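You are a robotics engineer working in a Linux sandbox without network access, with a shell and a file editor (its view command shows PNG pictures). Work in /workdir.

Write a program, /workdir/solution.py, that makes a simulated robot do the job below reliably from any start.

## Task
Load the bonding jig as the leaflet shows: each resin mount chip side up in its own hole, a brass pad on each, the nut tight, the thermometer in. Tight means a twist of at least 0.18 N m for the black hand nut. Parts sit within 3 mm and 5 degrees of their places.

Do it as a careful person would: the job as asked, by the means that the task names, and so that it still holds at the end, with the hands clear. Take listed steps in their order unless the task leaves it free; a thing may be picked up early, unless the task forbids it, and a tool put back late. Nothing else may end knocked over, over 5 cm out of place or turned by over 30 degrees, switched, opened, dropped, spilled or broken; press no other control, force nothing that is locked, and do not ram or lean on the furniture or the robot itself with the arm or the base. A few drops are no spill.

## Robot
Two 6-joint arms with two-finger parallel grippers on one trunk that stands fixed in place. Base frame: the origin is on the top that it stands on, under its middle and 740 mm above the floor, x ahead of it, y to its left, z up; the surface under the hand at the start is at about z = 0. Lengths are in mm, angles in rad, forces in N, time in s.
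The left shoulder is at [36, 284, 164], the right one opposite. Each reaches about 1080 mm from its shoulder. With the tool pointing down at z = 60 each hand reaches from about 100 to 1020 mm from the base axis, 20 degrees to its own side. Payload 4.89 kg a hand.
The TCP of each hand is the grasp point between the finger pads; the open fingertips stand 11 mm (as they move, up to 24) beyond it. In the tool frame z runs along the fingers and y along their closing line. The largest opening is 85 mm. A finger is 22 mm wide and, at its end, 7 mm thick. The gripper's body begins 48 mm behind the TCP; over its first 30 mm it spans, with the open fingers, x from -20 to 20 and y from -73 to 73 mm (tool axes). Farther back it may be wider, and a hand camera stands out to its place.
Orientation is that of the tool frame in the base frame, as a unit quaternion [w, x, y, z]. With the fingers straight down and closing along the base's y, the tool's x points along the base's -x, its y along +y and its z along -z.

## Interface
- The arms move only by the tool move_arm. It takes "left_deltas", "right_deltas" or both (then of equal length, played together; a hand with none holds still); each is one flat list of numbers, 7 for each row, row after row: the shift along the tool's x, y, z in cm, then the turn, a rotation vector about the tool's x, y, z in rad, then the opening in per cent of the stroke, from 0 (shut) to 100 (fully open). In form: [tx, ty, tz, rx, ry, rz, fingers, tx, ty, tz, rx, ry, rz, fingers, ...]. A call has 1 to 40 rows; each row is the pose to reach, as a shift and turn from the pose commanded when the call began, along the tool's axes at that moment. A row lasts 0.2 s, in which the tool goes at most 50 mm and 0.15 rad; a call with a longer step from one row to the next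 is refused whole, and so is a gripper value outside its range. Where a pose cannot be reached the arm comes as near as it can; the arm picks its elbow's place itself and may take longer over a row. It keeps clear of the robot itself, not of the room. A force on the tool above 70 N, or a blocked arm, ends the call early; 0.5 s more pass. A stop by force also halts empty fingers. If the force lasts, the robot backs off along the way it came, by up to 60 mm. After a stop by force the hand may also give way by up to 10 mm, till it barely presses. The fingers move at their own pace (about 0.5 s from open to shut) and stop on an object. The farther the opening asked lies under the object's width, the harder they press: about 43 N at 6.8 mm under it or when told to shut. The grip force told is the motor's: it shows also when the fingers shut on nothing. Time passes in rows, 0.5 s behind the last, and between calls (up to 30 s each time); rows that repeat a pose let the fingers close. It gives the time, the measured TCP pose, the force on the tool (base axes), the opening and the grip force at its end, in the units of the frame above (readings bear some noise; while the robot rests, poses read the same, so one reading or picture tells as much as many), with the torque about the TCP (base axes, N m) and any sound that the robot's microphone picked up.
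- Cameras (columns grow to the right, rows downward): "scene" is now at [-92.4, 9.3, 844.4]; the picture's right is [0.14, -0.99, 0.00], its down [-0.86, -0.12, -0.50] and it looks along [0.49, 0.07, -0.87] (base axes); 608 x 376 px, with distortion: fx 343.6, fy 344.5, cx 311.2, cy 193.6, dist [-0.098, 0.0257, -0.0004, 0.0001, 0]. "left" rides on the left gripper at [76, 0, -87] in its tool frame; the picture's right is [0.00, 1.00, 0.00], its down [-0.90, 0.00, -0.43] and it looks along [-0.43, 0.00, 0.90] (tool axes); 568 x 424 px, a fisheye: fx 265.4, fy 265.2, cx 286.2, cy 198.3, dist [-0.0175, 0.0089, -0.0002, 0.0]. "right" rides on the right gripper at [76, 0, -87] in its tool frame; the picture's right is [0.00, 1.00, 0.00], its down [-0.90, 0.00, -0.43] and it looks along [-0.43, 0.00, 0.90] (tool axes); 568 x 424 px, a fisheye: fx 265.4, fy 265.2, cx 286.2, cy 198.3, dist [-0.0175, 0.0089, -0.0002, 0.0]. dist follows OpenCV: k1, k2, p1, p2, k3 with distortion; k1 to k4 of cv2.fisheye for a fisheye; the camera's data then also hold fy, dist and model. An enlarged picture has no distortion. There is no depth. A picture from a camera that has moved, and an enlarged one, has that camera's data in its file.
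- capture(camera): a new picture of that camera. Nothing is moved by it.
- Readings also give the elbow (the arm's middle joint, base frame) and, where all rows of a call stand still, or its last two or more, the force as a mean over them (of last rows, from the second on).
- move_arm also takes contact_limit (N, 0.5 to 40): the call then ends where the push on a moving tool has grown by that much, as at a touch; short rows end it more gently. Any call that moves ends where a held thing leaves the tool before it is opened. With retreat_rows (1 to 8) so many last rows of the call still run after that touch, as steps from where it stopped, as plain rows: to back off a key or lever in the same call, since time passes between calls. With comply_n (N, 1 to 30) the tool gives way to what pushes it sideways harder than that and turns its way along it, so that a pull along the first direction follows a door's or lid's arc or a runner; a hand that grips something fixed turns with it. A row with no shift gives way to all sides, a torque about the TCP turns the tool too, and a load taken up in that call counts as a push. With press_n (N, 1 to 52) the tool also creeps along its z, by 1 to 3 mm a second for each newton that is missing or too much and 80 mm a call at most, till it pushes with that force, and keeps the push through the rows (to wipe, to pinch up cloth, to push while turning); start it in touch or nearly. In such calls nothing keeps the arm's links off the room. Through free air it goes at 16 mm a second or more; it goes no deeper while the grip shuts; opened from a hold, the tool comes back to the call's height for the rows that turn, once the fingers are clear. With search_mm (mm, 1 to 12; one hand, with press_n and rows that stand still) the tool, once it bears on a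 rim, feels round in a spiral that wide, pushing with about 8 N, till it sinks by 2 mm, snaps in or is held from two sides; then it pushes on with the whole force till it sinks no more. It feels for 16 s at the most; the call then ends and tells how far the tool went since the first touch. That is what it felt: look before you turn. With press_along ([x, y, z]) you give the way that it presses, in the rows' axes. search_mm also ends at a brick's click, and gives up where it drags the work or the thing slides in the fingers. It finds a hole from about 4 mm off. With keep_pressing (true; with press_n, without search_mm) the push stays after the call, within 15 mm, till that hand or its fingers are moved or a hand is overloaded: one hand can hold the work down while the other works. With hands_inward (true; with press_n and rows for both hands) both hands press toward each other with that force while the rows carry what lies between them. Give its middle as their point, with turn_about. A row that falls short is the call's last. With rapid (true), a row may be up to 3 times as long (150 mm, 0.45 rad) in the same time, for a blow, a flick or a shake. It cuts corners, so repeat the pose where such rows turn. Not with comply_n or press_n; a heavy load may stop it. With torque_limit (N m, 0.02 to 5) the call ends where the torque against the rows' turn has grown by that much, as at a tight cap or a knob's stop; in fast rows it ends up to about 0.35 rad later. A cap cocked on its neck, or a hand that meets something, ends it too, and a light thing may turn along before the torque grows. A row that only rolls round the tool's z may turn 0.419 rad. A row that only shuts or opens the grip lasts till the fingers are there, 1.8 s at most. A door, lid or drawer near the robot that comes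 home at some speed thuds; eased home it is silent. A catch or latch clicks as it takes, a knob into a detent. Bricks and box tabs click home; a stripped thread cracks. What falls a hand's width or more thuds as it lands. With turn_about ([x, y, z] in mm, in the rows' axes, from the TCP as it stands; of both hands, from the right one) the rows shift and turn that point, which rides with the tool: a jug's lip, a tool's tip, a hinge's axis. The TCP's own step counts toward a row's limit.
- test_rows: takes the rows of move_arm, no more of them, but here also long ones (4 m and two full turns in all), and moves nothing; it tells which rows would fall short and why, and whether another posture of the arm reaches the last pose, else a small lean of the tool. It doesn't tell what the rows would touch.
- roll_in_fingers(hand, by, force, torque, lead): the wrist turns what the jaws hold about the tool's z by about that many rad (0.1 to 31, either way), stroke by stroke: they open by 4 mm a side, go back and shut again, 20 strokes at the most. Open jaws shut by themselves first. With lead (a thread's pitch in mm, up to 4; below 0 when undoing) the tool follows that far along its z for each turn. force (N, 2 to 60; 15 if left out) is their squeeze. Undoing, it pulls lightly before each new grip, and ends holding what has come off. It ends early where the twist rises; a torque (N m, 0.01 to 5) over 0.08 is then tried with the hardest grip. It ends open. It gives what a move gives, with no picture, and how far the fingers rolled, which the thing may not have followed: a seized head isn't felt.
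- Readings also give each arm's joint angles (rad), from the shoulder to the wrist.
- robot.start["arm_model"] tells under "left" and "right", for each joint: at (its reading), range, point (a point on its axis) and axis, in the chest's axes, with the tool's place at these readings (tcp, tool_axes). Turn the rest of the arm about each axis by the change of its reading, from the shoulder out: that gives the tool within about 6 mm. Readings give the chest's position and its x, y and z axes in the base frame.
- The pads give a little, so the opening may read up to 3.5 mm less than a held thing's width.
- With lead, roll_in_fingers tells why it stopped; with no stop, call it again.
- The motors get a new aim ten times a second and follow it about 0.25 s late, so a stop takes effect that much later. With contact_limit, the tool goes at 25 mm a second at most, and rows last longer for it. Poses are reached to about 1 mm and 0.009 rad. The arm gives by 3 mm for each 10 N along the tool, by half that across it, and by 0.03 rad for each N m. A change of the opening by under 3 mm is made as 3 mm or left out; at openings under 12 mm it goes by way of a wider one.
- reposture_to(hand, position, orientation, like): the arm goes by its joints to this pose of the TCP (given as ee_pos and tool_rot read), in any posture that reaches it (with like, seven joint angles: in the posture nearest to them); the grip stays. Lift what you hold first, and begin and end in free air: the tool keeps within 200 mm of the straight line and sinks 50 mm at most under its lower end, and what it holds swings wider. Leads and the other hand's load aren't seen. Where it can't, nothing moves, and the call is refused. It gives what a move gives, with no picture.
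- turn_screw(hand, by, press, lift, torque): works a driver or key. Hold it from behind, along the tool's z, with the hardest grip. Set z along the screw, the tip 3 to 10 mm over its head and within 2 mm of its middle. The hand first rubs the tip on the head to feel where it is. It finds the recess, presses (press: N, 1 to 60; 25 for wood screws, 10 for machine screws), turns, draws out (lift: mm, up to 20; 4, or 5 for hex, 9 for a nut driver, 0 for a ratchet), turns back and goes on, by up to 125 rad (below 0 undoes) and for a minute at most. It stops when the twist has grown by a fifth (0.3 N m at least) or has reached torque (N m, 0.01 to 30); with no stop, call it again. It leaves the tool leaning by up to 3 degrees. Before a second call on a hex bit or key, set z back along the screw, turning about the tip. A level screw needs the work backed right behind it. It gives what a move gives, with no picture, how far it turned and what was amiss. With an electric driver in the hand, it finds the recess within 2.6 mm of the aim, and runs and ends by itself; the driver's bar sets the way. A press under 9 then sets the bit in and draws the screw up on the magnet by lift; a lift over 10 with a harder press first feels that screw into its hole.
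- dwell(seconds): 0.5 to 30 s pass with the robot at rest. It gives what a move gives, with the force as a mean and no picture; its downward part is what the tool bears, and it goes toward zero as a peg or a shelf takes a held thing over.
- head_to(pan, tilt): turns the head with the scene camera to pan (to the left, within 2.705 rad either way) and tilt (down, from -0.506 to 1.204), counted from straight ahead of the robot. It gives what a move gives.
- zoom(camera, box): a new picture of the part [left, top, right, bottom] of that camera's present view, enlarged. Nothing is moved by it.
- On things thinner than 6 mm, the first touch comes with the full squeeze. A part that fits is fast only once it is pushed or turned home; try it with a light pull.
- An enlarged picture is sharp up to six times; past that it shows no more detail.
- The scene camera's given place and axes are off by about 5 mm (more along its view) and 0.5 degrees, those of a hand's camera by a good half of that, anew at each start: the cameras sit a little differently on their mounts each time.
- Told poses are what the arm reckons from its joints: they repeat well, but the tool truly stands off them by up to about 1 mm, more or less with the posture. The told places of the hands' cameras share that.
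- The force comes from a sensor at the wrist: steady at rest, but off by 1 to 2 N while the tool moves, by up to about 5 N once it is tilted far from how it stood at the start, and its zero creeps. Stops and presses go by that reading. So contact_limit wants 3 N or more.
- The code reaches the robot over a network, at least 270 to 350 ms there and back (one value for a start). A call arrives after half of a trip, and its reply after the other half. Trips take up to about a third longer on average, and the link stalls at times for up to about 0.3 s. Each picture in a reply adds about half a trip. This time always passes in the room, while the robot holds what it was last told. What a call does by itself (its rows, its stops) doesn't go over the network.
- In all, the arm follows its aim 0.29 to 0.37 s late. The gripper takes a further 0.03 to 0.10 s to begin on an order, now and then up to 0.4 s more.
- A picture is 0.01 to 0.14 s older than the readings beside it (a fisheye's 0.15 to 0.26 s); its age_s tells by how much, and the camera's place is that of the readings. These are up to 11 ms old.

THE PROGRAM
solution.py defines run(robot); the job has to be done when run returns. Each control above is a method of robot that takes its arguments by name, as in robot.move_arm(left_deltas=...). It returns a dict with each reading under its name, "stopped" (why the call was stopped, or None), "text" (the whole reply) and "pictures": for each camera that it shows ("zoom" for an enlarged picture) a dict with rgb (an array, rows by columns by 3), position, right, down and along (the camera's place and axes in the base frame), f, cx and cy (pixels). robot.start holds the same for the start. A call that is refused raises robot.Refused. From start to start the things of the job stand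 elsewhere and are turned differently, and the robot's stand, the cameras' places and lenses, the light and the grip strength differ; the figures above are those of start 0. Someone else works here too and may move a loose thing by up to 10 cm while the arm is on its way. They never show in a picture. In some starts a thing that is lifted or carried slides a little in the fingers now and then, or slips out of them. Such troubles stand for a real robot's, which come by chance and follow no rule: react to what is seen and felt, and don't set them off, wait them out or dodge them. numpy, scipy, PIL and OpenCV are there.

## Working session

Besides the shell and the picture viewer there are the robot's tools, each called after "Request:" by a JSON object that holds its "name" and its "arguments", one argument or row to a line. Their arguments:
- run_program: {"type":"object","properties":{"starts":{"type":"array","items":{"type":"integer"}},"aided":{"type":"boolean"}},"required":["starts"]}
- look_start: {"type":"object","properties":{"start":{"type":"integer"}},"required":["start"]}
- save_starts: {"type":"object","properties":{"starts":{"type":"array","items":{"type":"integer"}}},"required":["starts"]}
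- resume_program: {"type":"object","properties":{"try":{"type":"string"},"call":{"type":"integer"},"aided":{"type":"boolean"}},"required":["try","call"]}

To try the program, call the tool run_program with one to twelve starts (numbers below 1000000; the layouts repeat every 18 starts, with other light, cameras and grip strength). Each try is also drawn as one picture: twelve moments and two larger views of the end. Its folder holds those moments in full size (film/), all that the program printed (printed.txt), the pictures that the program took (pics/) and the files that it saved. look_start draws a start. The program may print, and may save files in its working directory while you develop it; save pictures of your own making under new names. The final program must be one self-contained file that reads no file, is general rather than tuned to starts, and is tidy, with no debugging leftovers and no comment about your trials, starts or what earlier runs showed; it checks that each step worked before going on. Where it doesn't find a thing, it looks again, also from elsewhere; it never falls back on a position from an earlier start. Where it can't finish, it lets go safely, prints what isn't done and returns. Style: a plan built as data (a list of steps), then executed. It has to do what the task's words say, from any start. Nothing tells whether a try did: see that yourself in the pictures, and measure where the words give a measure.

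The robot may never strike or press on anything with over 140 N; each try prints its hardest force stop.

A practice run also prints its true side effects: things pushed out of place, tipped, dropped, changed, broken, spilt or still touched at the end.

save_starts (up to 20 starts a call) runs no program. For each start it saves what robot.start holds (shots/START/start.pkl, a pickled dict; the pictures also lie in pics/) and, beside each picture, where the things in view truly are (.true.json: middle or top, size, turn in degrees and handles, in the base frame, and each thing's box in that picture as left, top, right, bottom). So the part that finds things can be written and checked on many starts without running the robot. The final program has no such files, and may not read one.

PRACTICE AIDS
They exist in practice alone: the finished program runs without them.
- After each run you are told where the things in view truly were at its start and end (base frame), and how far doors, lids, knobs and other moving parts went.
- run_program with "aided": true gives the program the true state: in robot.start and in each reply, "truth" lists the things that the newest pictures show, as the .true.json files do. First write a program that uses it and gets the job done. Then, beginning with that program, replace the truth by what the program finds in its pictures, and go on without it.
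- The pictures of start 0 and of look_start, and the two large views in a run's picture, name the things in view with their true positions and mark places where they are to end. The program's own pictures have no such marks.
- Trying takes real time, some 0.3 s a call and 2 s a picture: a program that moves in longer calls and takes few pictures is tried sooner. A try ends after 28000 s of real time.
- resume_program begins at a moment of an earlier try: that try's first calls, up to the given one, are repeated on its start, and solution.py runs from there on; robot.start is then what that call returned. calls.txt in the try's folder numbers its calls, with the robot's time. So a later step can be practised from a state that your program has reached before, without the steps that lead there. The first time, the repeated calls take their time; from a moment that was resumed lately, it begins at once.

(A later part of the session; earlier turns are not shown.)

```bash
cd /workdir; cat src/e_scene.py; cat src/d_arm.py
```

```text
# ---------------------------------------------------------------------------------------------
# What is known about the table

@dataclass(eq=False)
class Kind:
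    """A sort of part.

    tilts: how it may lie when it does not stand, in degrees.  width: across the grip.
    depths: how low on it the fingertips may go, the best first.
    play: how far above its seat it may be let go.  sides: from how many it can be gripped.
    """
    shape: Shape
    colours: tuple
    tilts: tuple = ()
    width: float = 0.0
    depths: tuple = ()
    play: float = 0.0
    sides: int = ROUND

    @cached_property
    def attitudes(self):
        counts = [round(32 * np.sin(np.radians(tilt))) for tilt in self.tilts]
        return [tipped(2 * np.pi * k / count, np.radians(tilt))
                for tilt, count in zip(self.tilts, counts) for k in range(count)]


def tipped(yaw, tilt):
    """Axes whose z is tipped toward heading(yaw), with y level."""
    return turn(EZ * yaw) @ turn(EY * tilt)


DISCS = Kind(DISC, ("pale",), (12, 28), 25.8, (10.8,))
PLATES = Kind(PLATE, ("pale",), (12, 28), 30, (9.6,))
MOUNTS = Kind(MOUNT, ("blue", "orange", "green", "yellow", "black", "red"), (25, 55, 90), 30, (6.5, 11), play=3.5)
PADS = Kind(PAD, ("brass",), (25, 55, 90, 128), 14, (14.4,))
SLEEVES = Kind(SLEEVE, ("red",), (25, 90), 24, (3.8, 8))
WASHERS = Kind(WASHER, ("pale",), (25,), 27.8, (0.9, 3.4))
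NUTS = Kind(NUT, ("black",), (25, 45, 90, 155), 36.7, (3.8, 8), play=1.5, sides=NUT.symmetry)
THERMOMETERS = Kind(THERMOMETER, ("pale",), (68, 90), 27, (22, 25, 27.5, 30))
HOLDERS = Kind(HOLDER, ("black",))
LARGE_KINDS = (DISCS, PLATES)
SMALL_KINDS = (MOUNTS, PADS, SLEEVES, WASHERS, NUTS, THERMOMETERS, HOLDERS)
KINDS = LARGE_KINDS + SMALL_KINDS  # dbg
SURVEY_REACH = 235
FAIR_SIGHTING, CLEAR_SIGHTING = 0.47, 0.65


@dataclass(eq=False)
class Sighting:
    """A loose part as last seen."""
    kind: Kind
    pose: Pose
    quality: float
    likeness: dict

    @property
    def body(self):
        return Body(self.kind.shape, self.pose)

    @property
    def middle(self):
        return middle_of(self.body)

    @property
    def colour(self):
        return max(self.kind.colours, key=self.likeness.get)

    @property
    def merit(self):
        return self.quality * (0.75 + 0.25 * self.likeness[self.colour]) - 0.04 * (self.pose.tilt > 0.3)


def resting(shape, axes, place):
    """The pose with these axes whose middle is over a place and whose lowest point is level with it."""
    middle = axes[:, 2] * shape.height / 2
    return Pose(place - middle * (1, 1, 0) - EZ * (part_points(shape) @ axes[2]).min(), axes)


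def settled(body, floor):
    """The pose to which a body tips when it is let go on a floor: square on a face, or on its side."""
    axis = body.pose.axis
    square = unit(axis * ((0, 0, 1) if abs(axis[2]) > 0.7 else (1, 1, 0)))
    return resting(body.shape, swing(axis, square) @ body.pose.R, vec(*middle_of(body)[:2], floor))


@dataclass
class Site:
    """A picture, the bodies that may hide a part in it, what a part may rest on, and the jig's own edges."""
    view: View
    others: list
    ground: Relief
    known_edges: np.ndarray

    def levelled(self, shape, fit):
        """The fit of a part that stands square on the ground, if that is about as good as a free one."""
        view, pose = self.view, fit.pose
        points = pose.to_world(part_points(shape))
        level = settled(Body(shape, pose), np.median(self.ground.under(points)))
        top, level_top = (p.to_world(EZ * shape.height * (p.axis[2] > 0)) for p in (pose, level))
        if abs(pose.axis[2]) < 0.9 or abs(top[2] - level_top[2]) > 14:
            return None
        level = locate(view, shape, [level.shifted(view.at_height(top, level_top[2]) - level_top)], 3, self.others)
        flat = self.ground.under(points, 3).max() == self.ground.under(points).min()
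        return level if level.quality > fit.quality - (0.3 if flat else 0.08) else None

    def credit(self, shape, fit):
        """A fit's quality, less what speaks against it: little in sight, a missing hole, the jig's own edges."""
        view, body = self.view, Body(shape, fit.pose)
        in_sight = fit.count / len(Eye(view.lens, view.camera).outline(body)[0])
        in_sight *= view.shows(fit.pose.to_world(part_points(shape))).mean()
        holes = fit_at(view, Body(Shape(rings=shape.rings), fit.pose), [*self.others, body])
        borrowed = sample(self.known_edges, view.project(fit.pose.to_world(view.outline(body, self.others)[0]))).mean()
        shares = np.minimum((0.4 + in_sight, 0.55 + holes.quality if holes.count else 1, 1.35 - borrowed), 1)
        return min(fit.quality, fit.weakest + 0.15) * shares.prod()

    def measure(self, kind, guess, reach=2):
        """A part's exact pose near a guess."""
        view, shape = self.view, kind.shape
        free = locate(view, shape, spun(shape, guess), reach, self.others, FREE)
        if not free.count:
            return Sighting(kind, guess, 0.0, dict.fromkeys(kind.colours, 0.0))
        fit = self.levelled(shape, free) or free
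        pose, quality = fit.pose, self.credit(shape, fit)
        if fit is free:
            points = pose.to_world(part_points(shape))
            sunk = np.percentile(self.ground.under(points) - points[:, 2], 98)
            quality -= 0.012 * max(0, abs(sunk) - 6)
            if abs(sunk) < 6:
                pose = Pose(view.at_height(pose.p, pose.p[2] + sunk), pose.R)
        if kind is MOUNTS:
            if pose.axis @ (view.camera.p - middle_of(Body(shape, pose))) < 0:
                pose = flipped(Body(shape, pose))
            pose = pose if view.chip_shows(pose) else flipped(Body(shape, pose))
        elif kind in (SLEEVES, WASHERS) and pose.tilt > np.pi / 2:
            pose = flipped(Body(shape, pose))
        if shape.symmetry == ROUND and 0.3 < pose.tilt < 2.8:
            pose = Pose(pose.p, tipped(np.arctan2(pose.axis[1], pose.axis[0]), pose.tilt))
        return Sighting(kind, pose, quality, view.likeness(Body(shape, fit.pose), self.others))


class Scene:
    """Where the jig, its seated parts, the trays, the leaflet and the loose parts are."""

    def __init__(self):
        self.jig = self.leaflet = None
        self.seated, self.trays, self.loose = {}, [], []

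    def stack(self, without=None):
        """The seated parts as one body."""
        return Body(joined(body for name, body in self.seated.items() if name != without), self.jig)

    def assembly(self):
        return Body(joined([Body(BASE, Pose()), *self.seated.values()]), self.jig)

    def fixtures(self):
        return [self.assembly(), Body(LEAFLET_ROOM, self.leaflet)] + [Body(TRAY, pose) for pose in self.trays]

    def relief(self, without=None):
        return Relief(self.fixtures() + [seen.body for seen in self.loose if seen is not without])

    def site(self, view, point):
        """A picture of the place round a point, with what is known to be there."""
        bodies = [seen.body for seen in self.loose] + [self.assembly()]
        return Site(view, [body for body in bodies if level_distance(body.pose.p, point) < 70 + body.shape.radius],
                    Relief(self.fixtures() + [seen.body for seen in self.loose if seen.kind in LARGE_KINDS]),
                    view.traced([self.assembly()]))

    def sighting(self, kind, colour, near):
        """The nearest of the clearest sightings of such a part."""
        return min((seen for seen in self.loose if seen.kind is kind and seen.colour == colour), default=None,
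                   key=lambda seen: level_distance(seen.middle, near) - 5e3 * min(seen.merit, CLEAR_SIGHTING))

    def find_jig_and_leaflet(self, view):
        """A first, rough look from the head; tells whether both were seen."""
        places = [place for place in tiles((420, 0), 280, 420, 70) if view.shows(place, 20)]
        fits = locate_all(view, BASE, [upright(p, yaw) for p in places for yaw in np.radians(range(-45, 45, 10))], 50)
        fits = [fit for fit in fits if fit.quality > 0.4 and view.likeness(Body(BASE, fit.pose))["black"] > 0.5]
        if not fits:
            return False
        places = tiles(fits[0].pose.p + 200 * EX, 70, 210, 70)
        leaflet = locate(view, LEAFLET, [upright(p, yaw) for p in places for yaw in np.arange(-5, 6) * 0.07], 50)
        note("scene", fits[0].pose.p, fits[0].quality, leaflet.pose.p, leaflet.pose.yaw, leaflet.quality)  # dbg
        if leaflet.quality > 0.3:
            self.jig, self.leaflet = fits[0].pose, leaflet.pose
        return leaflet.quality > 0.3

    def find_tray(self, view, middle):
        guesses = [upright(p, yaw) for p in tiles(middle, 90, 90, 90) for yaw in np.arange(-6, 7) * 0.05]
        fits = locate_all(view, TRAY, guesses, 65) + [refine(view, Body(TRAY, pose)) for pose in self.trays]
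        tray = max(fits, key=lambda fit: (fit.quality - 0.3) * fit.count)
        if tray.quality > 0.45 and tray.count > 100:
            self.trays = [pose for pose in self.trays if level_distance(pose.p, tray.pose.p) > 200] + [tray.pose]

    def survey(self, look, middle, faintest):
        """Note the tray and the loose parts round a point.  look(point, radius) gives a View."""
        def in_sight(points):
            hidden = np.any([hidden_by(body, points, wide.camera.p, 5) for body in wide.blockers], axis=0)
            return wide.shows(points, 15) & (np.abs(points - middle)[:, :2].max(1) < SURVEY_REACH) & ~hidden

        def places(pitch):
            points = tiles(middle, SURVEY_REACH, SURVEY_REACH, pitch)
            points[:, 2] = ground.under(points)
            return points[(points[:, 2] < 100) & in_sight(points)]

        wide = look(middle, SURVEY_REACH)
        self.find_tray(wide, middle)
        self.loose = [seen for seen in self.loose if not in_sight(seen.middle[None])[0]]
        ground = Relief(self.fixtures())
        for kind in LARGE_KINDS:
            shape = kind.shape
            if all(body.shape is not shape for body in [*self.seated.values(), *(seen.body for seen in self.loose)]):
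                guesses = [upright(p) for p in places(1.2 * shape.radius)]
                for fit in locate_all(wide, shape, guesses, 0.87 * shape.radius, spread=FREE, keep=2):
                    spot = middle_of(Body(shape, fit.pose))
                    if fit.quality > 0.33 and self.identify(look, spot, [kind]):
                        break
        on_jig = level_distance(middle, self.jig.p) < 170
        known = [Body(LEAFLET_ROOM, self.leaflet)] + ([] if on_jig else [self.assembly()])
        spots = places(4) + 10 * EZ
        for _ in range(56 if on_jig else 40):
            clutter = wide.clutter(spots, known + [seen.body for seen in self.loose])
            spot = spots[clutter.argmax()]
            if clutter.max() < faintest:
                break
            note("spot", spot, clutter.max())  # dbg
            if not self.identify(look, spot, SMALL_KINDS):
                known.append(Body(MOUNT, Pose(spot - 10 * EZ)))
        show("survey", wide, [seen.body for seen in self.loose] + [Body(TRAY, t) for t in self.trays])  # dbg

    def identify(self, look, spot, kinds):
        """Add the likeliest new part near a spot; tells whether there was one."""
        for reach in (30, 8):
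            view = look(spot, kinds[0].shape.radius + 45)
            seen = self.likeliest(view, spot, reach, kinds)
            show("identify", view, [seen.body] if seen else [], spot=spot, reach=reach)  # dbg
            if not seen or seen.merit < 0.35:
                return False
            if level_distance(view.at_height(seen.middle, spot[2]), spot) < 15 and seen.merit > CLEAR_SIGHTING:
                break
            spot = seen.middle
        if seen.merit > FAIR_SIGHTING:
            self.loose.append(seen)
        return seen in self.loose

    def likeliest(self, view, spot, reach, kinds):
        """The new part that best explains a picture near a spot, whichever way it lies."""
        coarse, site = view.shrunk(0.7, spot), self.site(view, spot)
        floor = vec(*spot[:2], site.ground.under(spot))
        standing = [(kind, [np.eye(3)]) for kind in kinds]
        standing += [(kind, [tipped(0, np.pi)]) for kind in kinds if kind in (PADS, NUTS, THERMOMETERS)]
        found = []
        for ways in (standing, [(kind, kind.attitudes) for kind in kinds if kind.tilts]):
            for kind, attitudes in ways:
                guesses = [Body(kind.shape, resting(kind.shape, axes, floor)) for axes in attitudes]
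                guesses = [body.pose.shifted(view.at_height(spot, middle_of(body)[2]) - middle_of(body))
                           for body in guesses]
                fits = locate_all(coarse, kind.shape, guesses, reach, site.others, FREE, keep=2 + len(guesses) // 20)
                found += filter(self.is_new, [site.measure(kind, fit.pose) for fit in fits[:2] if fit.quality > 0.33])
            if any(seen.merit > CLEAR_SIGHTING for seen in found):
                break
        note("   identify", [(KINDS.index(s.kind), round(np.degrees(s.pose.tilt)), round(s.merit, 2)) for s in sorted(found, key=lambda s: -s.merit)[:4]])  # dbg
        return max(found, key=lambda seen: seen.merit, default=None)

    def is_new(self, seen):
        """Whether a sighting takes up room of its own, apart from the parts that are known already."""
        bodies = [other.body for other in self.loose if {other.kind, seen.kind} != {HOLDERS, THERMOMETERS}]
        bodies += [Body(shape, self.jig @ pose) for shape, pose in self.seated.values() if shape is seen.kind.shape]
        points = seen.pose.to_world(part_points(seen.kind.shape))
        return all(within(body, points).mean() < 0.12 for body in bodies)

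    def keep_likeliest(self, counts):
        """Forget the poorest sightings of a kind of which more were seen than there are."""
        ranked = sorted(self.loose, key=lambda seen: -seen.merit)
        self.loose = [seen for kind, count in counts.items() for seen in [s for s in ranked if s.kind is kind][:count]]

    def examine(self, view, seen):
        """Measure a part again, closely; tells whether it is still there."""
        self.loose.remove(seen)
        again = self.site(view, seen.middle).measure(seen.kind, seen.pose, reach=14)
        note("examine", again.pose.p, again.pose.p - seen.pose.p, np.degrees(again.pose.tilt), again.quality, again.colour)  # dbg
        show("examine", view, [again.body], guess=(seen.pose.p, seen.pose.R))  # dbg
        if again.quality < 0.42 or again.likeness[seen.colour] < 0.3 * again.likeness[again.colour]:
            return False
        seen.pose, seen.quality = again.pose, max(seen.quality, again.quality)
        self.loose.append(seen)
        return True

    def confirm(self, view, name, kind, colour):
        """Whether a picture shows a part where it is noted as seated."""
        shape, seat = kind.shape, self.jig @ self.seated[name].pose
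        others = [Body(BASE, self.jig), self.stack(without=name)]
        fit = locate(view, shape, spun(shape, seat) if shape is NUT else [seat], 3, others, (2, 2, 3, 0.1, 0.1, 0.1))
        off = fit.pose.p - seat.p
        note("confirm", off, np.degrees(fit.pose.tilt), fit.quality, fit.count)  # dbg
        show("confirm", view, [Body(shape, fit.pose)], others)  # dbg
        crooked = fit.pose.tilt > (0.13 if kind is WASHERS else 0.055)
        if fit.quality < 0.35 or np.hypot(*off[:2]) > 2.8 or abs(off[2]) > 2.5 or crooked:
            return False
        if kind is MOUNTS:
            likeness = view.likeness(Body(shape, fit.pose), others)
            return view.chip_shows(fit.pose) and likeness[colour] > 0.3 * max(likeness[c] for c in kind.colours)
        return True

    def free_spots(self, relief, radius):
        """A few places on the trays' floors with room for a part, the roomiest first."""
        room = cv2.distanceTransform(np.uint8(relief.heights <= TRAY_RIM), cv2.DIST_L2, 5)
        inset = max(radius + 12, 45)
        spots = np.array([pose.to_world(p + EZ * TRAY_FLOOR) for pose in self.trays
                          for p in tiles((0, 0), 150 - inset, 135 - inset, 10)]).reshape(-1, 3)
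        rooms, best = sample(room, spots[:, :2] - relief.CORNER)[:, 0], []
        for k in np.argsort(-np.minimum(rooms, 100) + 0.05 * np.linalg.norm(spots - self.jig.p, axis=1)):
            if rooms[k] > radius + 3 and all(level_distance(spots[k], other) > 90 for other in best):
                best.append(spots[k])
        if not best:
            raise Trouble("there is no free place on the trays")
        return best[:3]

    def strays(self):
        """The loose parts that lie on the jig, the highest first."""
        return sorted((seen for seen in self.loose if level_distance(seen.middle, self.jig.p) < 70 + seen.kind.shape.radius
                       and seen.middle[2] > BED), key=lambda seen: -seen.middle[2])


# ---------------------------------------------------------------------------------------------
# Free room

class Relief:
    """How high things stand on the table, on a millimetre grid."""
    CORNER = vec(0, -750)

    def __init__(self, bodies):
        self.heights = np.zeros((1550, 850), np.float32)
        self._grown = {}
        for points in sorted(solids(bodies), key=lambda points: points[:, 2].max()):
            hull = cv2.convexHull(np.round((points[:, :2] - self.CORNER) * 16).astype(np.int32))
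            cv2.fillConvexPoly(self.heights, hull, float(points[:, 2].max()), shift=4)

    def under(self, points, margin=0):
        """The greatest height within margin of each point."""
        if margin not in self._grown:
            disc = cv2.getStructuringElement(cv2.MORPH_ELLIPSE, (2 * margin + 1,) * 2)
            self._grown[margin] = cv2.dilate(self.heights, disc)
        cells = np.clip(points[..., :2] - self.CORNER + 0.5, 0, np.subtract(self.heights.shape[::-1], 1)).astype(int)
        return self._grown[margin][cells[..., 1], cells[..., 0]]

    def lift(self, points, margin):
        """How far the points would have to rise to be clear of everything."""
        return float((self.under(points, margin) - points[:, 2]).max())


# ---------------------------------------------------------------------------------------------
# The arms

UPPER_ARM, FOREARM, SIDE_OFFSET, WRIST_LINK, TOOL_LENGTH = 425.0, 392.0, 134.0, 100.0, 242.0
FULL_OPENING = 85
# Points on the hand (tool frame), and how far each has to stay from the axes of the arm's own links.
HAND_SPOTS = np.array([(0, 0, 0), (0, 0, -70), (0, 0, -130), (80, 0, -100), (0, 0, -242), (0, 50, -60), (0, -50, -60)])
HAND_ROOM = vec(115, 140, 162, 120, 178, 124, 124)


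def distance_to_segment(points, a, b):
    share = np.clip((points - a) @ (b - a) / ((b - a) @ (b - a)), 0, 1)
    return np.linalg.norm(points - a - share[:, None] * (b - a), axis=1)


def straight(start, end):
    """A leg of a path: a function from 0..1 to poses."""
    rotation = rotvec_of(end.R @ start.R.T)
    return lambda t: Pose(start.p + t * (end.p - start.p), turn(t * rotation) @ start.R)


def paced(leg, step):
    """A leg as one pose for each row, with a gentle start and end."""
    marks = [leg(t) for t in np.linspace(0, 1, 9)]
    rows = 8 * max(max(apart(a, b) / (step, 0.125)) for a, b in zip(marks, marks[1:]))
    count = int(np.ceil(1.3 * rows + 0.01))
    return [leg(t - 0.6 * t * (1 - t) * (1 - 2 * t)) for t in np.arange(1, count + 1) / count]


class Arm:
    """One arm with its hand and camera.  `load` is what the fingers hold, in the tool frame."""

    def __init__(self, robot, name):
        self.robot, self.name = robot, name
        self.side = 1 if name == "left" else -1
        self.foot = vec(*robot.start["arm_model"][name]["point"][0]) + robot.start["chest position"]
        self.read(robot.start)
        self.lens = robot.start["pictures"][name]
        self.mount = self.pose.inverse() @ camera_pose(self.lens)
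        self.mount_error = Pose()
        self.opening = FULL_OPENING
        self.load = None

    def read(self, reply):
        w, x, y, z = reply[self.name + "_tool_rot"]
        self.pose = Pose(reply[self.name + "_ee_pos"], Rotation.from_quat([x, y, z, w]).as_matrix())
        self.width = reply[self.name + "_grip_width"]
        self.force = vec(*reply[self.name + "_wrist_force"])
        return reply

    def posture(self, pose):
        """The last joint's angle at a pose, and the slack (mm) left to the arm's limits."""
        wrist = pose.p - TOOL_LENGTH * pose.axis - self.foot
        distance = np.hypot(*wrist[:2])
        ahead = heading(np.arctan2(wrist[1], wrist[0]) + self.side * np.arcsin(SIDE_OFFSET / max(distance, 135)))
        right = vec(ahead[1], -ahead[0], 0)
        link = unit(np.cross(right, pose.axis))
        out, up = (wrist - WRIST_LINK * link) @ ahead, (wrist - WRIST_LINK * link)[2]
        bend = np.arccos(np.clip((out ** 2 + up ** 2 - UPPER_ARM ** 2 - FOREARM ** 2) / (2 * UPPER_ARM * FOREARM), -1, 1))
        pitch = np.arctan2(out, up) - np.arctan2(FOREARM * np.sin(bend), UPPER_ARM + FOREARM * np.cos(bend))
        roll = np.arctan2(-link @ pose.R[:, 1], -link @ pose.R[:, 0])
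        shoulder = self.side * SIDE_OFFSET * right
        elbow = shoulder + UPPER_ARM * (np.sin(pitch) * ahead + np.cos(pitch) * EZ)
        spots = pose.to_world(HAND_SPOTS) - self.foot
        room = min((distance_to_segment(spots, a, b) - HAND_ROOM).min()
                   for a, b in ((-self.foot[2] * EZ, 0 * EZ), (0 * EZ, 1.12 * shoulder), (shoulder, elbow)))
        room = min(room, np.hypot(*(spots[:, :2] + self.foot[:2] * (0, 2)).T).min() - 230)
        return roll, min(room, distance - 210, 400 * (2.78 - bend), 200 * (bend - 0.4), 200 * (2.98 - abs(roll)))

    def arc(self, start, end, bulge=0.0, floor=-np.inf):
        """A leg as the joints would take it: round the arm's foot, and never past the wrist's stop."""
        def polar(pose):
            wrist = pose.p - TOOL_LENGTH * pose.axis - self.foot
            bearing = np.arctan2(wrist[1], wrist[0])
            local = turn(-EZ * bearing) @ pose.R
            tip = rotvec_of(swing(-EZ, local[:, 2]))
            roll = self.posture(pose)[0]
            yaw = roll + wrap(Pose(R=turn(-tip) @ local @ hand_axes(0)).yaw - roll)
            return vec(bearing, np.hypot(*wrist[:2]), max(pose.p[2], floor), yaw, *tip)

        def leg(t):
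            bearing, distance, z, yaw, *tip = first + t * (last - first)
            axes = turn(EZ * bearing) @ turn(tip) @ hand_axes(yaw)
            place = self.foot + (distance + 4 * t * (1 - t) * bulge) * heading(bearing) + TOOL_LENGTH * axes[:, 2]
            return Pose((*place[:2], z), axes)

        first, last = polar(start), polar(end)
        return leg

    def points(self, load=None):
        """Points of the hand and of a load, in the tool frame."""
        fingers, rest = hand_points(FULL_OPENING)
        clouds = [fingers[::5], hand_points(30)[0][::5], rest]
        return np.vstack(clouds + ([load.pose.to_world(part_points(load.shape))] if load else []))

    def route(self, start, end, relief, load=None):
        """The legs up, across and down from start to end, over whatever stands between them."""
        points = self.points(load)
        for bulge in (0, 60, 130):
            marks = paced(self.arc(start, end, bulge), 25)
            floor = max(pose.p[2] + relief.lift(pose.to_world(points), 12) + 12 for pose in [start] + marks)
            across = self.arc(start, end, bulge, floor)
            least = min(0, self.posture(start)[1], self.posture(end)[1]) - 5
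            if all(self.posture(pose)[1] > least for pose in paced(across, 40)):
                return [straight(start, across(0)), across, straight(across(1), end)]
        raise Trouble(f"no way for the {self.name} arm")

    def rows(self, poses):
        steps = [self.pose.inverse() @ pose for pose in poses]
        return {self.name + "_deltas": [float(v) for step in steps
                                        for v in (*step.p / 10, *rotvec_of(step.R), self.opening / 0.85)]}

    def reaches(self, poses):
        return f"{self.name} hand would fall short" not in self.robot.test_rows(**self.rows(poses))

    def play(self, poses, **options):
        """Run through the poses, one a row; tells why it stopped early, if it did."""
        while poses:
            count = next((k for k, pose in enumerate(poses[:40]) if apart(self.pose, pose)[1] > 2.9), 40)
            chunk, poses = poses[:count], poses[count:]
            reply = self.read(self.robot.move_arm(**self.rows(chunk), **options))
            if self.load and (self.width < 8 or "left the tool" in (reply["stopped"] or "")):
                self.load = None
                raise Trouble("it slipped out of the fingers")
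            if reply["stopped"]:
                return reply["stopped"]
            if poses and max(apart(self.pose, chunk[-1]) / (8, 0.02)) > 1:
                return "the arm fell short"
        return None

    def follow(self, legs, step=38):
        """Go along a path through free air."""
        poses = [pose for leg in legs if max(apart(leg(0), leg(1)) / (0.1, 1e-3)) > 1 for pose in paced(leg, step)]
        stopped = self.play(poses + [legs[-1](1)] * 2)
        if stopped or max(apart(self.pose, legs[-1](1)) / (5, 0.03)) > 1:
            raise Trouble(f"the {self.name} arm did not arrive ({stopped})")

    def go(self, end, step=38):
        self.follow([straight(self.pose, end)], step)

    def travel(self, end, relief):
        self.follow(self.route(self.pose, end, relief, self.load), 30 if self.load else 38)

    def feel(self, end, limit=7.0, step=2.0):
        """Creep to a pose, or as far as the first touch; tells whether it touched."""
        leg, count = straight(self.pose, end), int(apart(self.pose, end)[0] / step) + 1
        return self.play([leg(k / count) for k in range(1, count + 1)] + [end], contact_limit=limit) is not None

    def search(self, width):
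        """Press straight down and feel round for a hole."""
        self.play([self.pose] * 2, press_n=9, search_mm=width, press_along=list(self.pose.R.T @ -EZ))

    def roll(self, torque):
        """Screw on what lies between the fingers for a while; tells whether it came tight."""
        reply = self.read(self.robot.roll_in_fingers(hand=self.name, by=31, torque=torque, lead=THREAD_PITCH))
        note("roll", self.pose.p, self.width, self.force, reply["fingers rolled"], reply["strokes"])  # dbg
        if reply["stopped"] and "rose to the torque" not in reply["stopped"]:
            raise Trouble(reply["stopped"])
        return bool(reply["stopped"])

    def set_opening(self, opening):
        self.opening = opening
        self.play([self.pose] * 2)

    def in_the_way(self, pose):
        held = [Body(self.load.shape, pose @ self.load.pose)] if self.load else []
        return [Body(gripper(round(self.width)), pose)] + held

    def eye(self, pose):
        return Eye(self.lens, pose @ self.mount @ self.mount_error, self.in_the_way(pose))

    def look(self, point, radius):
        """An enlarged picture of what lies within radius of a point."""
        reply = self.robot.zoom(camera=self.name, box=self.eye(self.pose).box_round(point, radius))
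        return View(reply["pictures"]["zoom"], self.mount_error, self.in_the_way(self.pose))
```

```bash
cd /workdir; cat src/a_head.py src/b_shapes.py
```

```text
"""Load the bonding jig as its leaflet shows.

The job is the list PLAN, one step for each part.  A step finds its part with the hand cameras,
picks it up, measures how it sits in the fingers, sets it in under force control and checks the
result in a picture.  Lengths are in mm and angles in rad, in the robot's base frame.
"""
from collections import Counter, namedtuple
from dataclasses import dataclass, field
from functools import cached_property, lru_cache

import cv2
import numpy as np
from scipy.spatial.transform import Rotation

EX, EY, EZ = np.eye(3)
HANDS = ("left", "right")


class Trouble(Exception):
    """Something did not work out; the step may be tried again."""


# ---------------------------------------------------------------------------------------------
# Poses

def vec(*values):
    return np.array(values, float)


def unit(v):
    return v / np.maximum(np.linalg.norm(v, axis=-1, keepdims=True), 1e-12)


def wrap(angle, period=2 * np.pi):
    return (angle + period / 2) % period - period / 2


def heading(angle):
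    return vec(np.cos(angle), np.sin(angle), 0)


def turn(rotvec):
    return cv2.Rodrigues(np.asarray(rotvec, float))[0]


def rotvec_of(matrix):
    return Rotation.from_matrix(matrix).as_rotvec()


def swing(a, b):
    """The shortest rotation that takes the direction a to b."""
    axis = np.cross(a, b)
    size = np.linalg.norm(axis)
    return turn((axis / size if size > 1e-9 else EX) * np.arctan2(size, np.dot(a, b)))


class Pose:
    """A place p with axes R."""

    def __init__(self, p=(0, 0, 0), R=None):
        self.p = np.array(p, float)
        self.R = np.eye(3) if R is None else R

    def __matmul__(self, other):
        return Pose(self.p + self.R @ other.p, self.R @ other.R)

    def inverse(self):
        return Pose(-self.R.T @ self.p, self.R.T)

    def to_world(self, points):
        return points @ self.R.T + self.p

    def to_local(self, points):
        return (points - self.p) @ self.R

    def shifted(self, by):
        return Pose(self.p + by, self.R)

    def turned(self, matrix, about):
        return Pose(about + matrix @ (self.p - about), matrix @ self.R)

    @property
    def axis(self):
        return self.R[:, 2]

    @property
    def tilt(self):
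        return float(np.arccos(np.clip(self.R[2, 2], -1, 1)))

    @property
    def yaw(self):
        level = swing(self.axis, EZ) @ self.R
        return float(np.arctan2(level[1, 0], level[0, 0]))


def apart(a, b):
    """The distance and the angle between two poses."""
    return vec(np.linalg.norm(a.p - b.p), np.arccos(np.clip((np.sum(a.R * b.R) - 1) / 2, -1, 1)))


def level_distance(a, b):
    return float(np.hypot(*(a - b)[:2]))


def upright(p, yaw=0.0):
    return Pose(p, turn(EZ * yaw))


def hand_axes(yaw, lean=0.0):
    """Fingers down and the camera toward -heading(yaw); lean > 0 tips the wrist that way too."""
    return turn(EZ * yaw) @ turn(-EY * lean) @ np.diag([-1.0, 1.0, -1.0])


# ---------------------------------------------------------------------------------------------
# The kit.  A shape's origin is the middle of its underside, and its z axis points up.

Drum = namedtuple("Drum", "r lo hi chamfer x y drawn", defaults=(0.0, 0.0, 0.0, True))
Ring = namedtuple("Ring", "r z x y", defaults=(0.0, 0.0))
Box = namedtuple("Box", "lo hi")
Loop = namedtuple("Loop", "corners")

BASE_TOP = 20.0
BED = 21.0
POST_TOP = 116.0
PIN_AT = (-59.0, 0.0)
PIN_TOP = 41.0
WELL_AT = (68.0, -68.0)
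WELL_TOP = 48.7
HOLE_CIRCLE = 48.0
HOLES = np.radians([210, 150, 90, 30, 330, 270])
TRAY_FLOOR = 8.0
TRAY_RIM = 11.0
THREAD_PITCH = 1.25
ROUND = 24


def hole_place(number):
    return HOLE_CIRCLE * heading(HOLES[number])[:2]


def rectangle(half_x, half_y, z):
    return Loop([(-half_x, -half_y, z), (half_x, -half_y, z), (half_x, half_y, z), (-half_x, half_y, z)])


def polygon(r, sides, z):
    return Loop([r * heading(2 * np.pi * (k + 0.5) / sides) + EZ * z for k in range(sides)])


@dataclass(eq=False)
class Shape:
    """Solids and the further edges that show on them; it looks the same `symmetry` times a turn."""
    drums: list = field(default_factory=list)
    rings: list = field(default_factory=list)
    boxes: list = field(default_factory=list)
    loops: list = field(default_factory=list)
    symmetry: int = ROUND

    @cached_property
    def height(self):
        return max([d.hi for d in self.drums] + [b.hi[2] for b in self.boxes]
                   + [corner[2] for loop in self.loops for corner in loop.corners])

    @cached_property
    def radius(self):
        return max([np.hypot(d.x, d.y) + d.r for d in self.drums]
                   + [np.hypot(*corner[:2]) for loop in self.loops for corner in loop.corners])


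BASE = Shape(
    drums=[Drum(4, BASE_TOP, POST_TOP, 1.2), Drum(3, BASE_TOP, PIN_TOP, 1.5, *PIN_AT),
           Drum(8.8, BASE_TOP, WELL_TOP, 0.3, *WELL_AT)],
    rings=[Ring(3, WELL_TOP, *WELL_AT)],
    boxes=[Box((-84.8, -84.8, 0), (84.8, 84.8, BASE_TOP))],
    loops=[rectangle(84.8, 84.8, BASE_TOP), rectangle(84.8, 84.8, 0)], symmetry=1)
TRAY = Shape(
    boxes=[Box((-150, -135, 0), (150, 135, TRAY_FLOOR)),
           *[Box((x, -135, 0), (x + 3.3, 135, TRAY_RIM)) for x in (-150, 146.7)],
           *[Box((-150, y, 0), (150, y + 3.3, TRAY_RIM)) for y in (-135, 131.7)]],
    loops=[rectangle(150, 135, TRAY_RIM), rectangle(146.7, 131.7, TRAY_RIM), rectangle(150, 135, 0)], symmetry=2)
LEAFLET = Shape(loops=[Loop([(0, -207, 0), (0, 207, 0), (126, 207, 281), (126, -207, 281)])], symmetry=1)
LEAFLET_ROOM = Shape(boxes=[Box((126 * k / 14 - 8, -219, 0), (230, 219, 290 * (k + 1) / 14)) for k in range(14)])
HOLDER = Shape(drums=[Drum(8, 0, 29)], rings=[Ring(3.2, 29)])
DISC = Shape(
    drums=[Drum(69, 0, 9.2), Drum(12.9, 9.2, 26)],
    rings=[Ring(15.5, 9.2, *hole_place(k)) for k in range(6)] + [Ring(3.7, 9.2, *PIN_AT), Ring(4.6, 26)], symmetry=1)
MOUNT = Shape(drums=[Drum(15, 0, 20, 0.8)])
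PAD = Shape(drums=[Drum(18.3, 0, 12.8, 0.4), Drum(7, 12.8, 29, 1.8)], rings=[Ring(15.5, 0)])
PLATE = Shape(
    drums=[Drum(62, 0, 8), Drum(15, 8, 22)],
    rings=[Ring(8.75, 8, *hole_place(k)) for k in range(6)] + [Ring(4.9, 22)], symmetry=6)
SLEEVE = Shape(drums=[Drum(12, 0, 16)], rings=[Ring(4.7, 0), Ring(4.7, 16)])
WASHER = Shape(drums=[Drum(13.8, 0, 5)], rings=[Ring(5.2, 0), Ring(5.2, 5)])
NUT = Shape(drums=[Drum(13, 0, 5), Drum(18.35, 5, 16, drawn=False)], rings=[Ring(4.3, 0), Ring(4.3, 16)],
            loops=[polygon(19, 12, 16), polygon(19, 12, 5)], symmetry=12)
THERMOMETER = Shape(drums=[Drum(2.6, 0, 27.3), Drum(13.5, 27.3, 39.3, 0.8), Drum(12.05, 38.4, 39.4)])


def fingertip(width):
    """How far the fingertips stand beyond the TCP at an opening."""
    return 24.3 - 57.15 * (1 - np.sqrt(1 - ((width / 2 - 5.5) / 57.15) ** 2))


@lru_cache(maxsize=None)
def gripper(width):
    """The hand at an opening, as boxes in the tool frame; the first four are the fingers."""
    tip, inner = fingertip(width), width / 2
    halves = [((-11, inner, tip - 38), (11, inner + 7, tip)),
              ((-7.5, inner + 7, tip - 42), (7.5, inner + 13.5, tip - 6)),
              ((-14, inner - 1, tip - 60), (14, inner + 32, tip - 38))]
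    boxes = []
    for lo, hi in halves:
        boxes += [Box(lo, hi), Box((lo[0], -hi[1], lo[2]), (hi[0], -lo[1], hi[2]))]
    links = max(68, inner + 34)
    boxes += [Box((-20, 12, -95), (20, links, tip - 60)), Box((-20, -links, -95), (20, -12, tip - 60)),
              Box((-20, -42, -100), (20, 42, -48)), Box((-38, -38, -200), (38, 38, -97)),
              Box((-57, -22, -124), (-30, 22, -83)), Box((38, -17, -130), (97, 17, -83)),
              Box((-60, -60, -300), (60, 60, -185))]
    return Shape(boxes=boxes)


Body = namedtuple("Body", "shape pose")


def middle_of(body):
    return body.pose.to_world(EZ * body.shape.height / 2)


def flipped(body):
    """The pose in which a body takes up the same room the other way up."""
    return body.pose @ Pose(EZ * body.shape.height, turn(EY * np.pi))


def joined(bodies):
    """Upright bodies as one shape."""
    whole = Shape(symmetry=1)
    for shape, pose in bodies:
        for drum in shape.drums:
            x, y, z = pose.to_world(vec(drum.x, drum.y, 0))
            whole.drums.append(drum._replace(x=x, y=y, lo=drum.lo + z, hi=drum.hi + z))
        for ring in shape.rings:
            x, y, z = pose.to_world(vec(ring.x, ring.y, ring.z))
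            whole.rings.append(Ring(ring.r, z, x, y))
        whole.boxes += [Box(lo + pose.p, hi + pose.p) for lo, hi in shape.boxes]
        whole.loops += [Loop(pose.to_world(np.array(loop.corners))) for loop in shape.loops]
    return whole


def box_points(box, spacing):
    ticks = [np.linspace(lo, hi, int(np.ceil((hi - lo) / spacing)) + 1) for lo, hi in zip(*box)]
    return np.stack(np.meshgrid(*ticks), -1).reshape(-1, 3)


def drum_points(drum, spacing):
    """Points on both faces of a drum."""
    return np.array([(drum.x + r * np.cos(a), drum.y + r * np.sin(a), z) for z in (drum.lo, drum.hi)
                     for r in np.arange(drum.r, 0, -spacing)
                     for a in np.linspace(0, 2 * np.pi, max(24, int(6 * r / spacing)), endpoint=False)])


def solids(bodies):
    """The corner points of each convex piece of some bodies."""
    return [pose.to_world(points) for shape, pose in bodies for points in
            [drum_points(drum, drum.r) for drum in shape.drums] + [box_points(box, 1e3) for box in shape.boxes]]


@lru_cache(maxsize=None)
def part_points(shape):
    return np.vstack([drum_points(drum, 7) for drum in shape.drums])


@lru_cache(maxsize=None)
def hand_points(width):
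    """Points all through the fingers, and through the rest of the hand."""
    boxes = gripper(width).boxes
    return np.vstack([box_points(b, 3.7) for b in boxes[:4]]), np.vstack([box_points(b, 14) for b in boxes[4:]])


def within(body, points):
    """Which points lie in or on a part."""
    x, y, z = body.pose.to_local(points).T
    return np.any([(np.hypot(x, y) < drum.r) & (z > drum.lo - 3) & (z < drum.hi + 3) for drum in body.shape.drums], 0)


def edges_of(shape, eye, spacing):
    """Points on a shape's edges and outlines as seen from eye (its own frame), with their tangents."""
    points, tangents = [np.zeros((0, 3))], [np.zeros((0, 3))]

    def add_circle(r, z, x, y):
        a = np.linspace(0, 2 * np.pi, int(np.clip(2 * np.pi * r / spacing, 16, 160)), endpoint=False)
        points.append(np.c_[x + r * np.cos(a), y + r * np.sin(a), np.full(len(a), z)])
        tangents.append(np.c_[-np.sin(a), np.cos(a), 0 * a])

    def add_line(a, b):
        count = int(np.clip(np.linalg.norm(b - a) / spacing, 2, 60))
        points.append(a + (b - a) * ((np.arange(count) + 0.5) / count)[:, None])
        tangents.append(np.tile(unit(b - a), (count, 1)))

    for r, lo, hi, chamfer, x, y, _ in (drum for drum in shape.drums if drum.drawn):
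        add_circle(r, lo, x, y)
        add_circle(r, hi - chamfer, x, y)
        if chamfer > 0.6:
            add_circle(r - chamfer, hi, x, y)
        distance = np.hypot(eye[0] - x, eye[1] - y)
        if distance > r:
            for side in (-1, 1):
                at = vec(x, y, 0) + r * heading(np.arctan2(eye[1] - y, eye[0] - x) + side * np.arccos(r / distance))
                add_line(at + EZ * lo, at + EZ * (hi - chamfer))
    for ring in shape.rings:
        add_circle(*ring)
    for loop in shape.loops:
        corners = np.array(loop.corners, float)
        for a, b in zip(corners, np.roll(corners, -1, 0)):
            add_line(a, b)
    return np.vstack(points), np.vstack(tangents)


def hidden_by(body, points, eye, grow):
    """Which points a body, grown by that much, hides from the eye."""
    start = body.pose.to_local(points)
    way = body.pose.to_local(eye) - start
    way[np.abs(way) < 1e-9] = 1e-9
    hidden = np.zeros(len(points), bool)
    for r, lo, hi, chamfer, x, y, _ in body.shape.drums:
        across = start[:, :2] - (x, y)
        a, b = (way[:, :2] ** 2).sum(1), (across * way[:, :2]).sum(1)
        for radius, top in {(r, hi - chamfer), (r - chamfer, hi)}:
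            square = b * b - a * ((across ** 2).sum(1) - (radius + grow) ** 2)
            root = np.sqrt(np.maximum(square, 0))
            t0, t1 = (lo - grow - start[:, 2]) / way[:, 2], (top + grow - start[:, 2]) / way[:, 2]
            enter = np.maximum(np.maximum((-b - root) / a, np.minimum(t0, t1)), 0)
            leave = np.minimum(np.minimum((-b + root) / a, np.maximum(t0, t1)), 0.8)
            hidden |= (square > 0) & (enter < leave)
    for lo, hi in body.shape.boxes:
        t0, t1 = (np.subtract(lo, grow) - start) / way, (np.add(hi, grow) - start) / way
        hidden |= np.maximum(np.minimum(t0, t1).max(1), 0) < np.minimum(np.maximum(t0, t1).min(1), 0.8)
    return hidden
```

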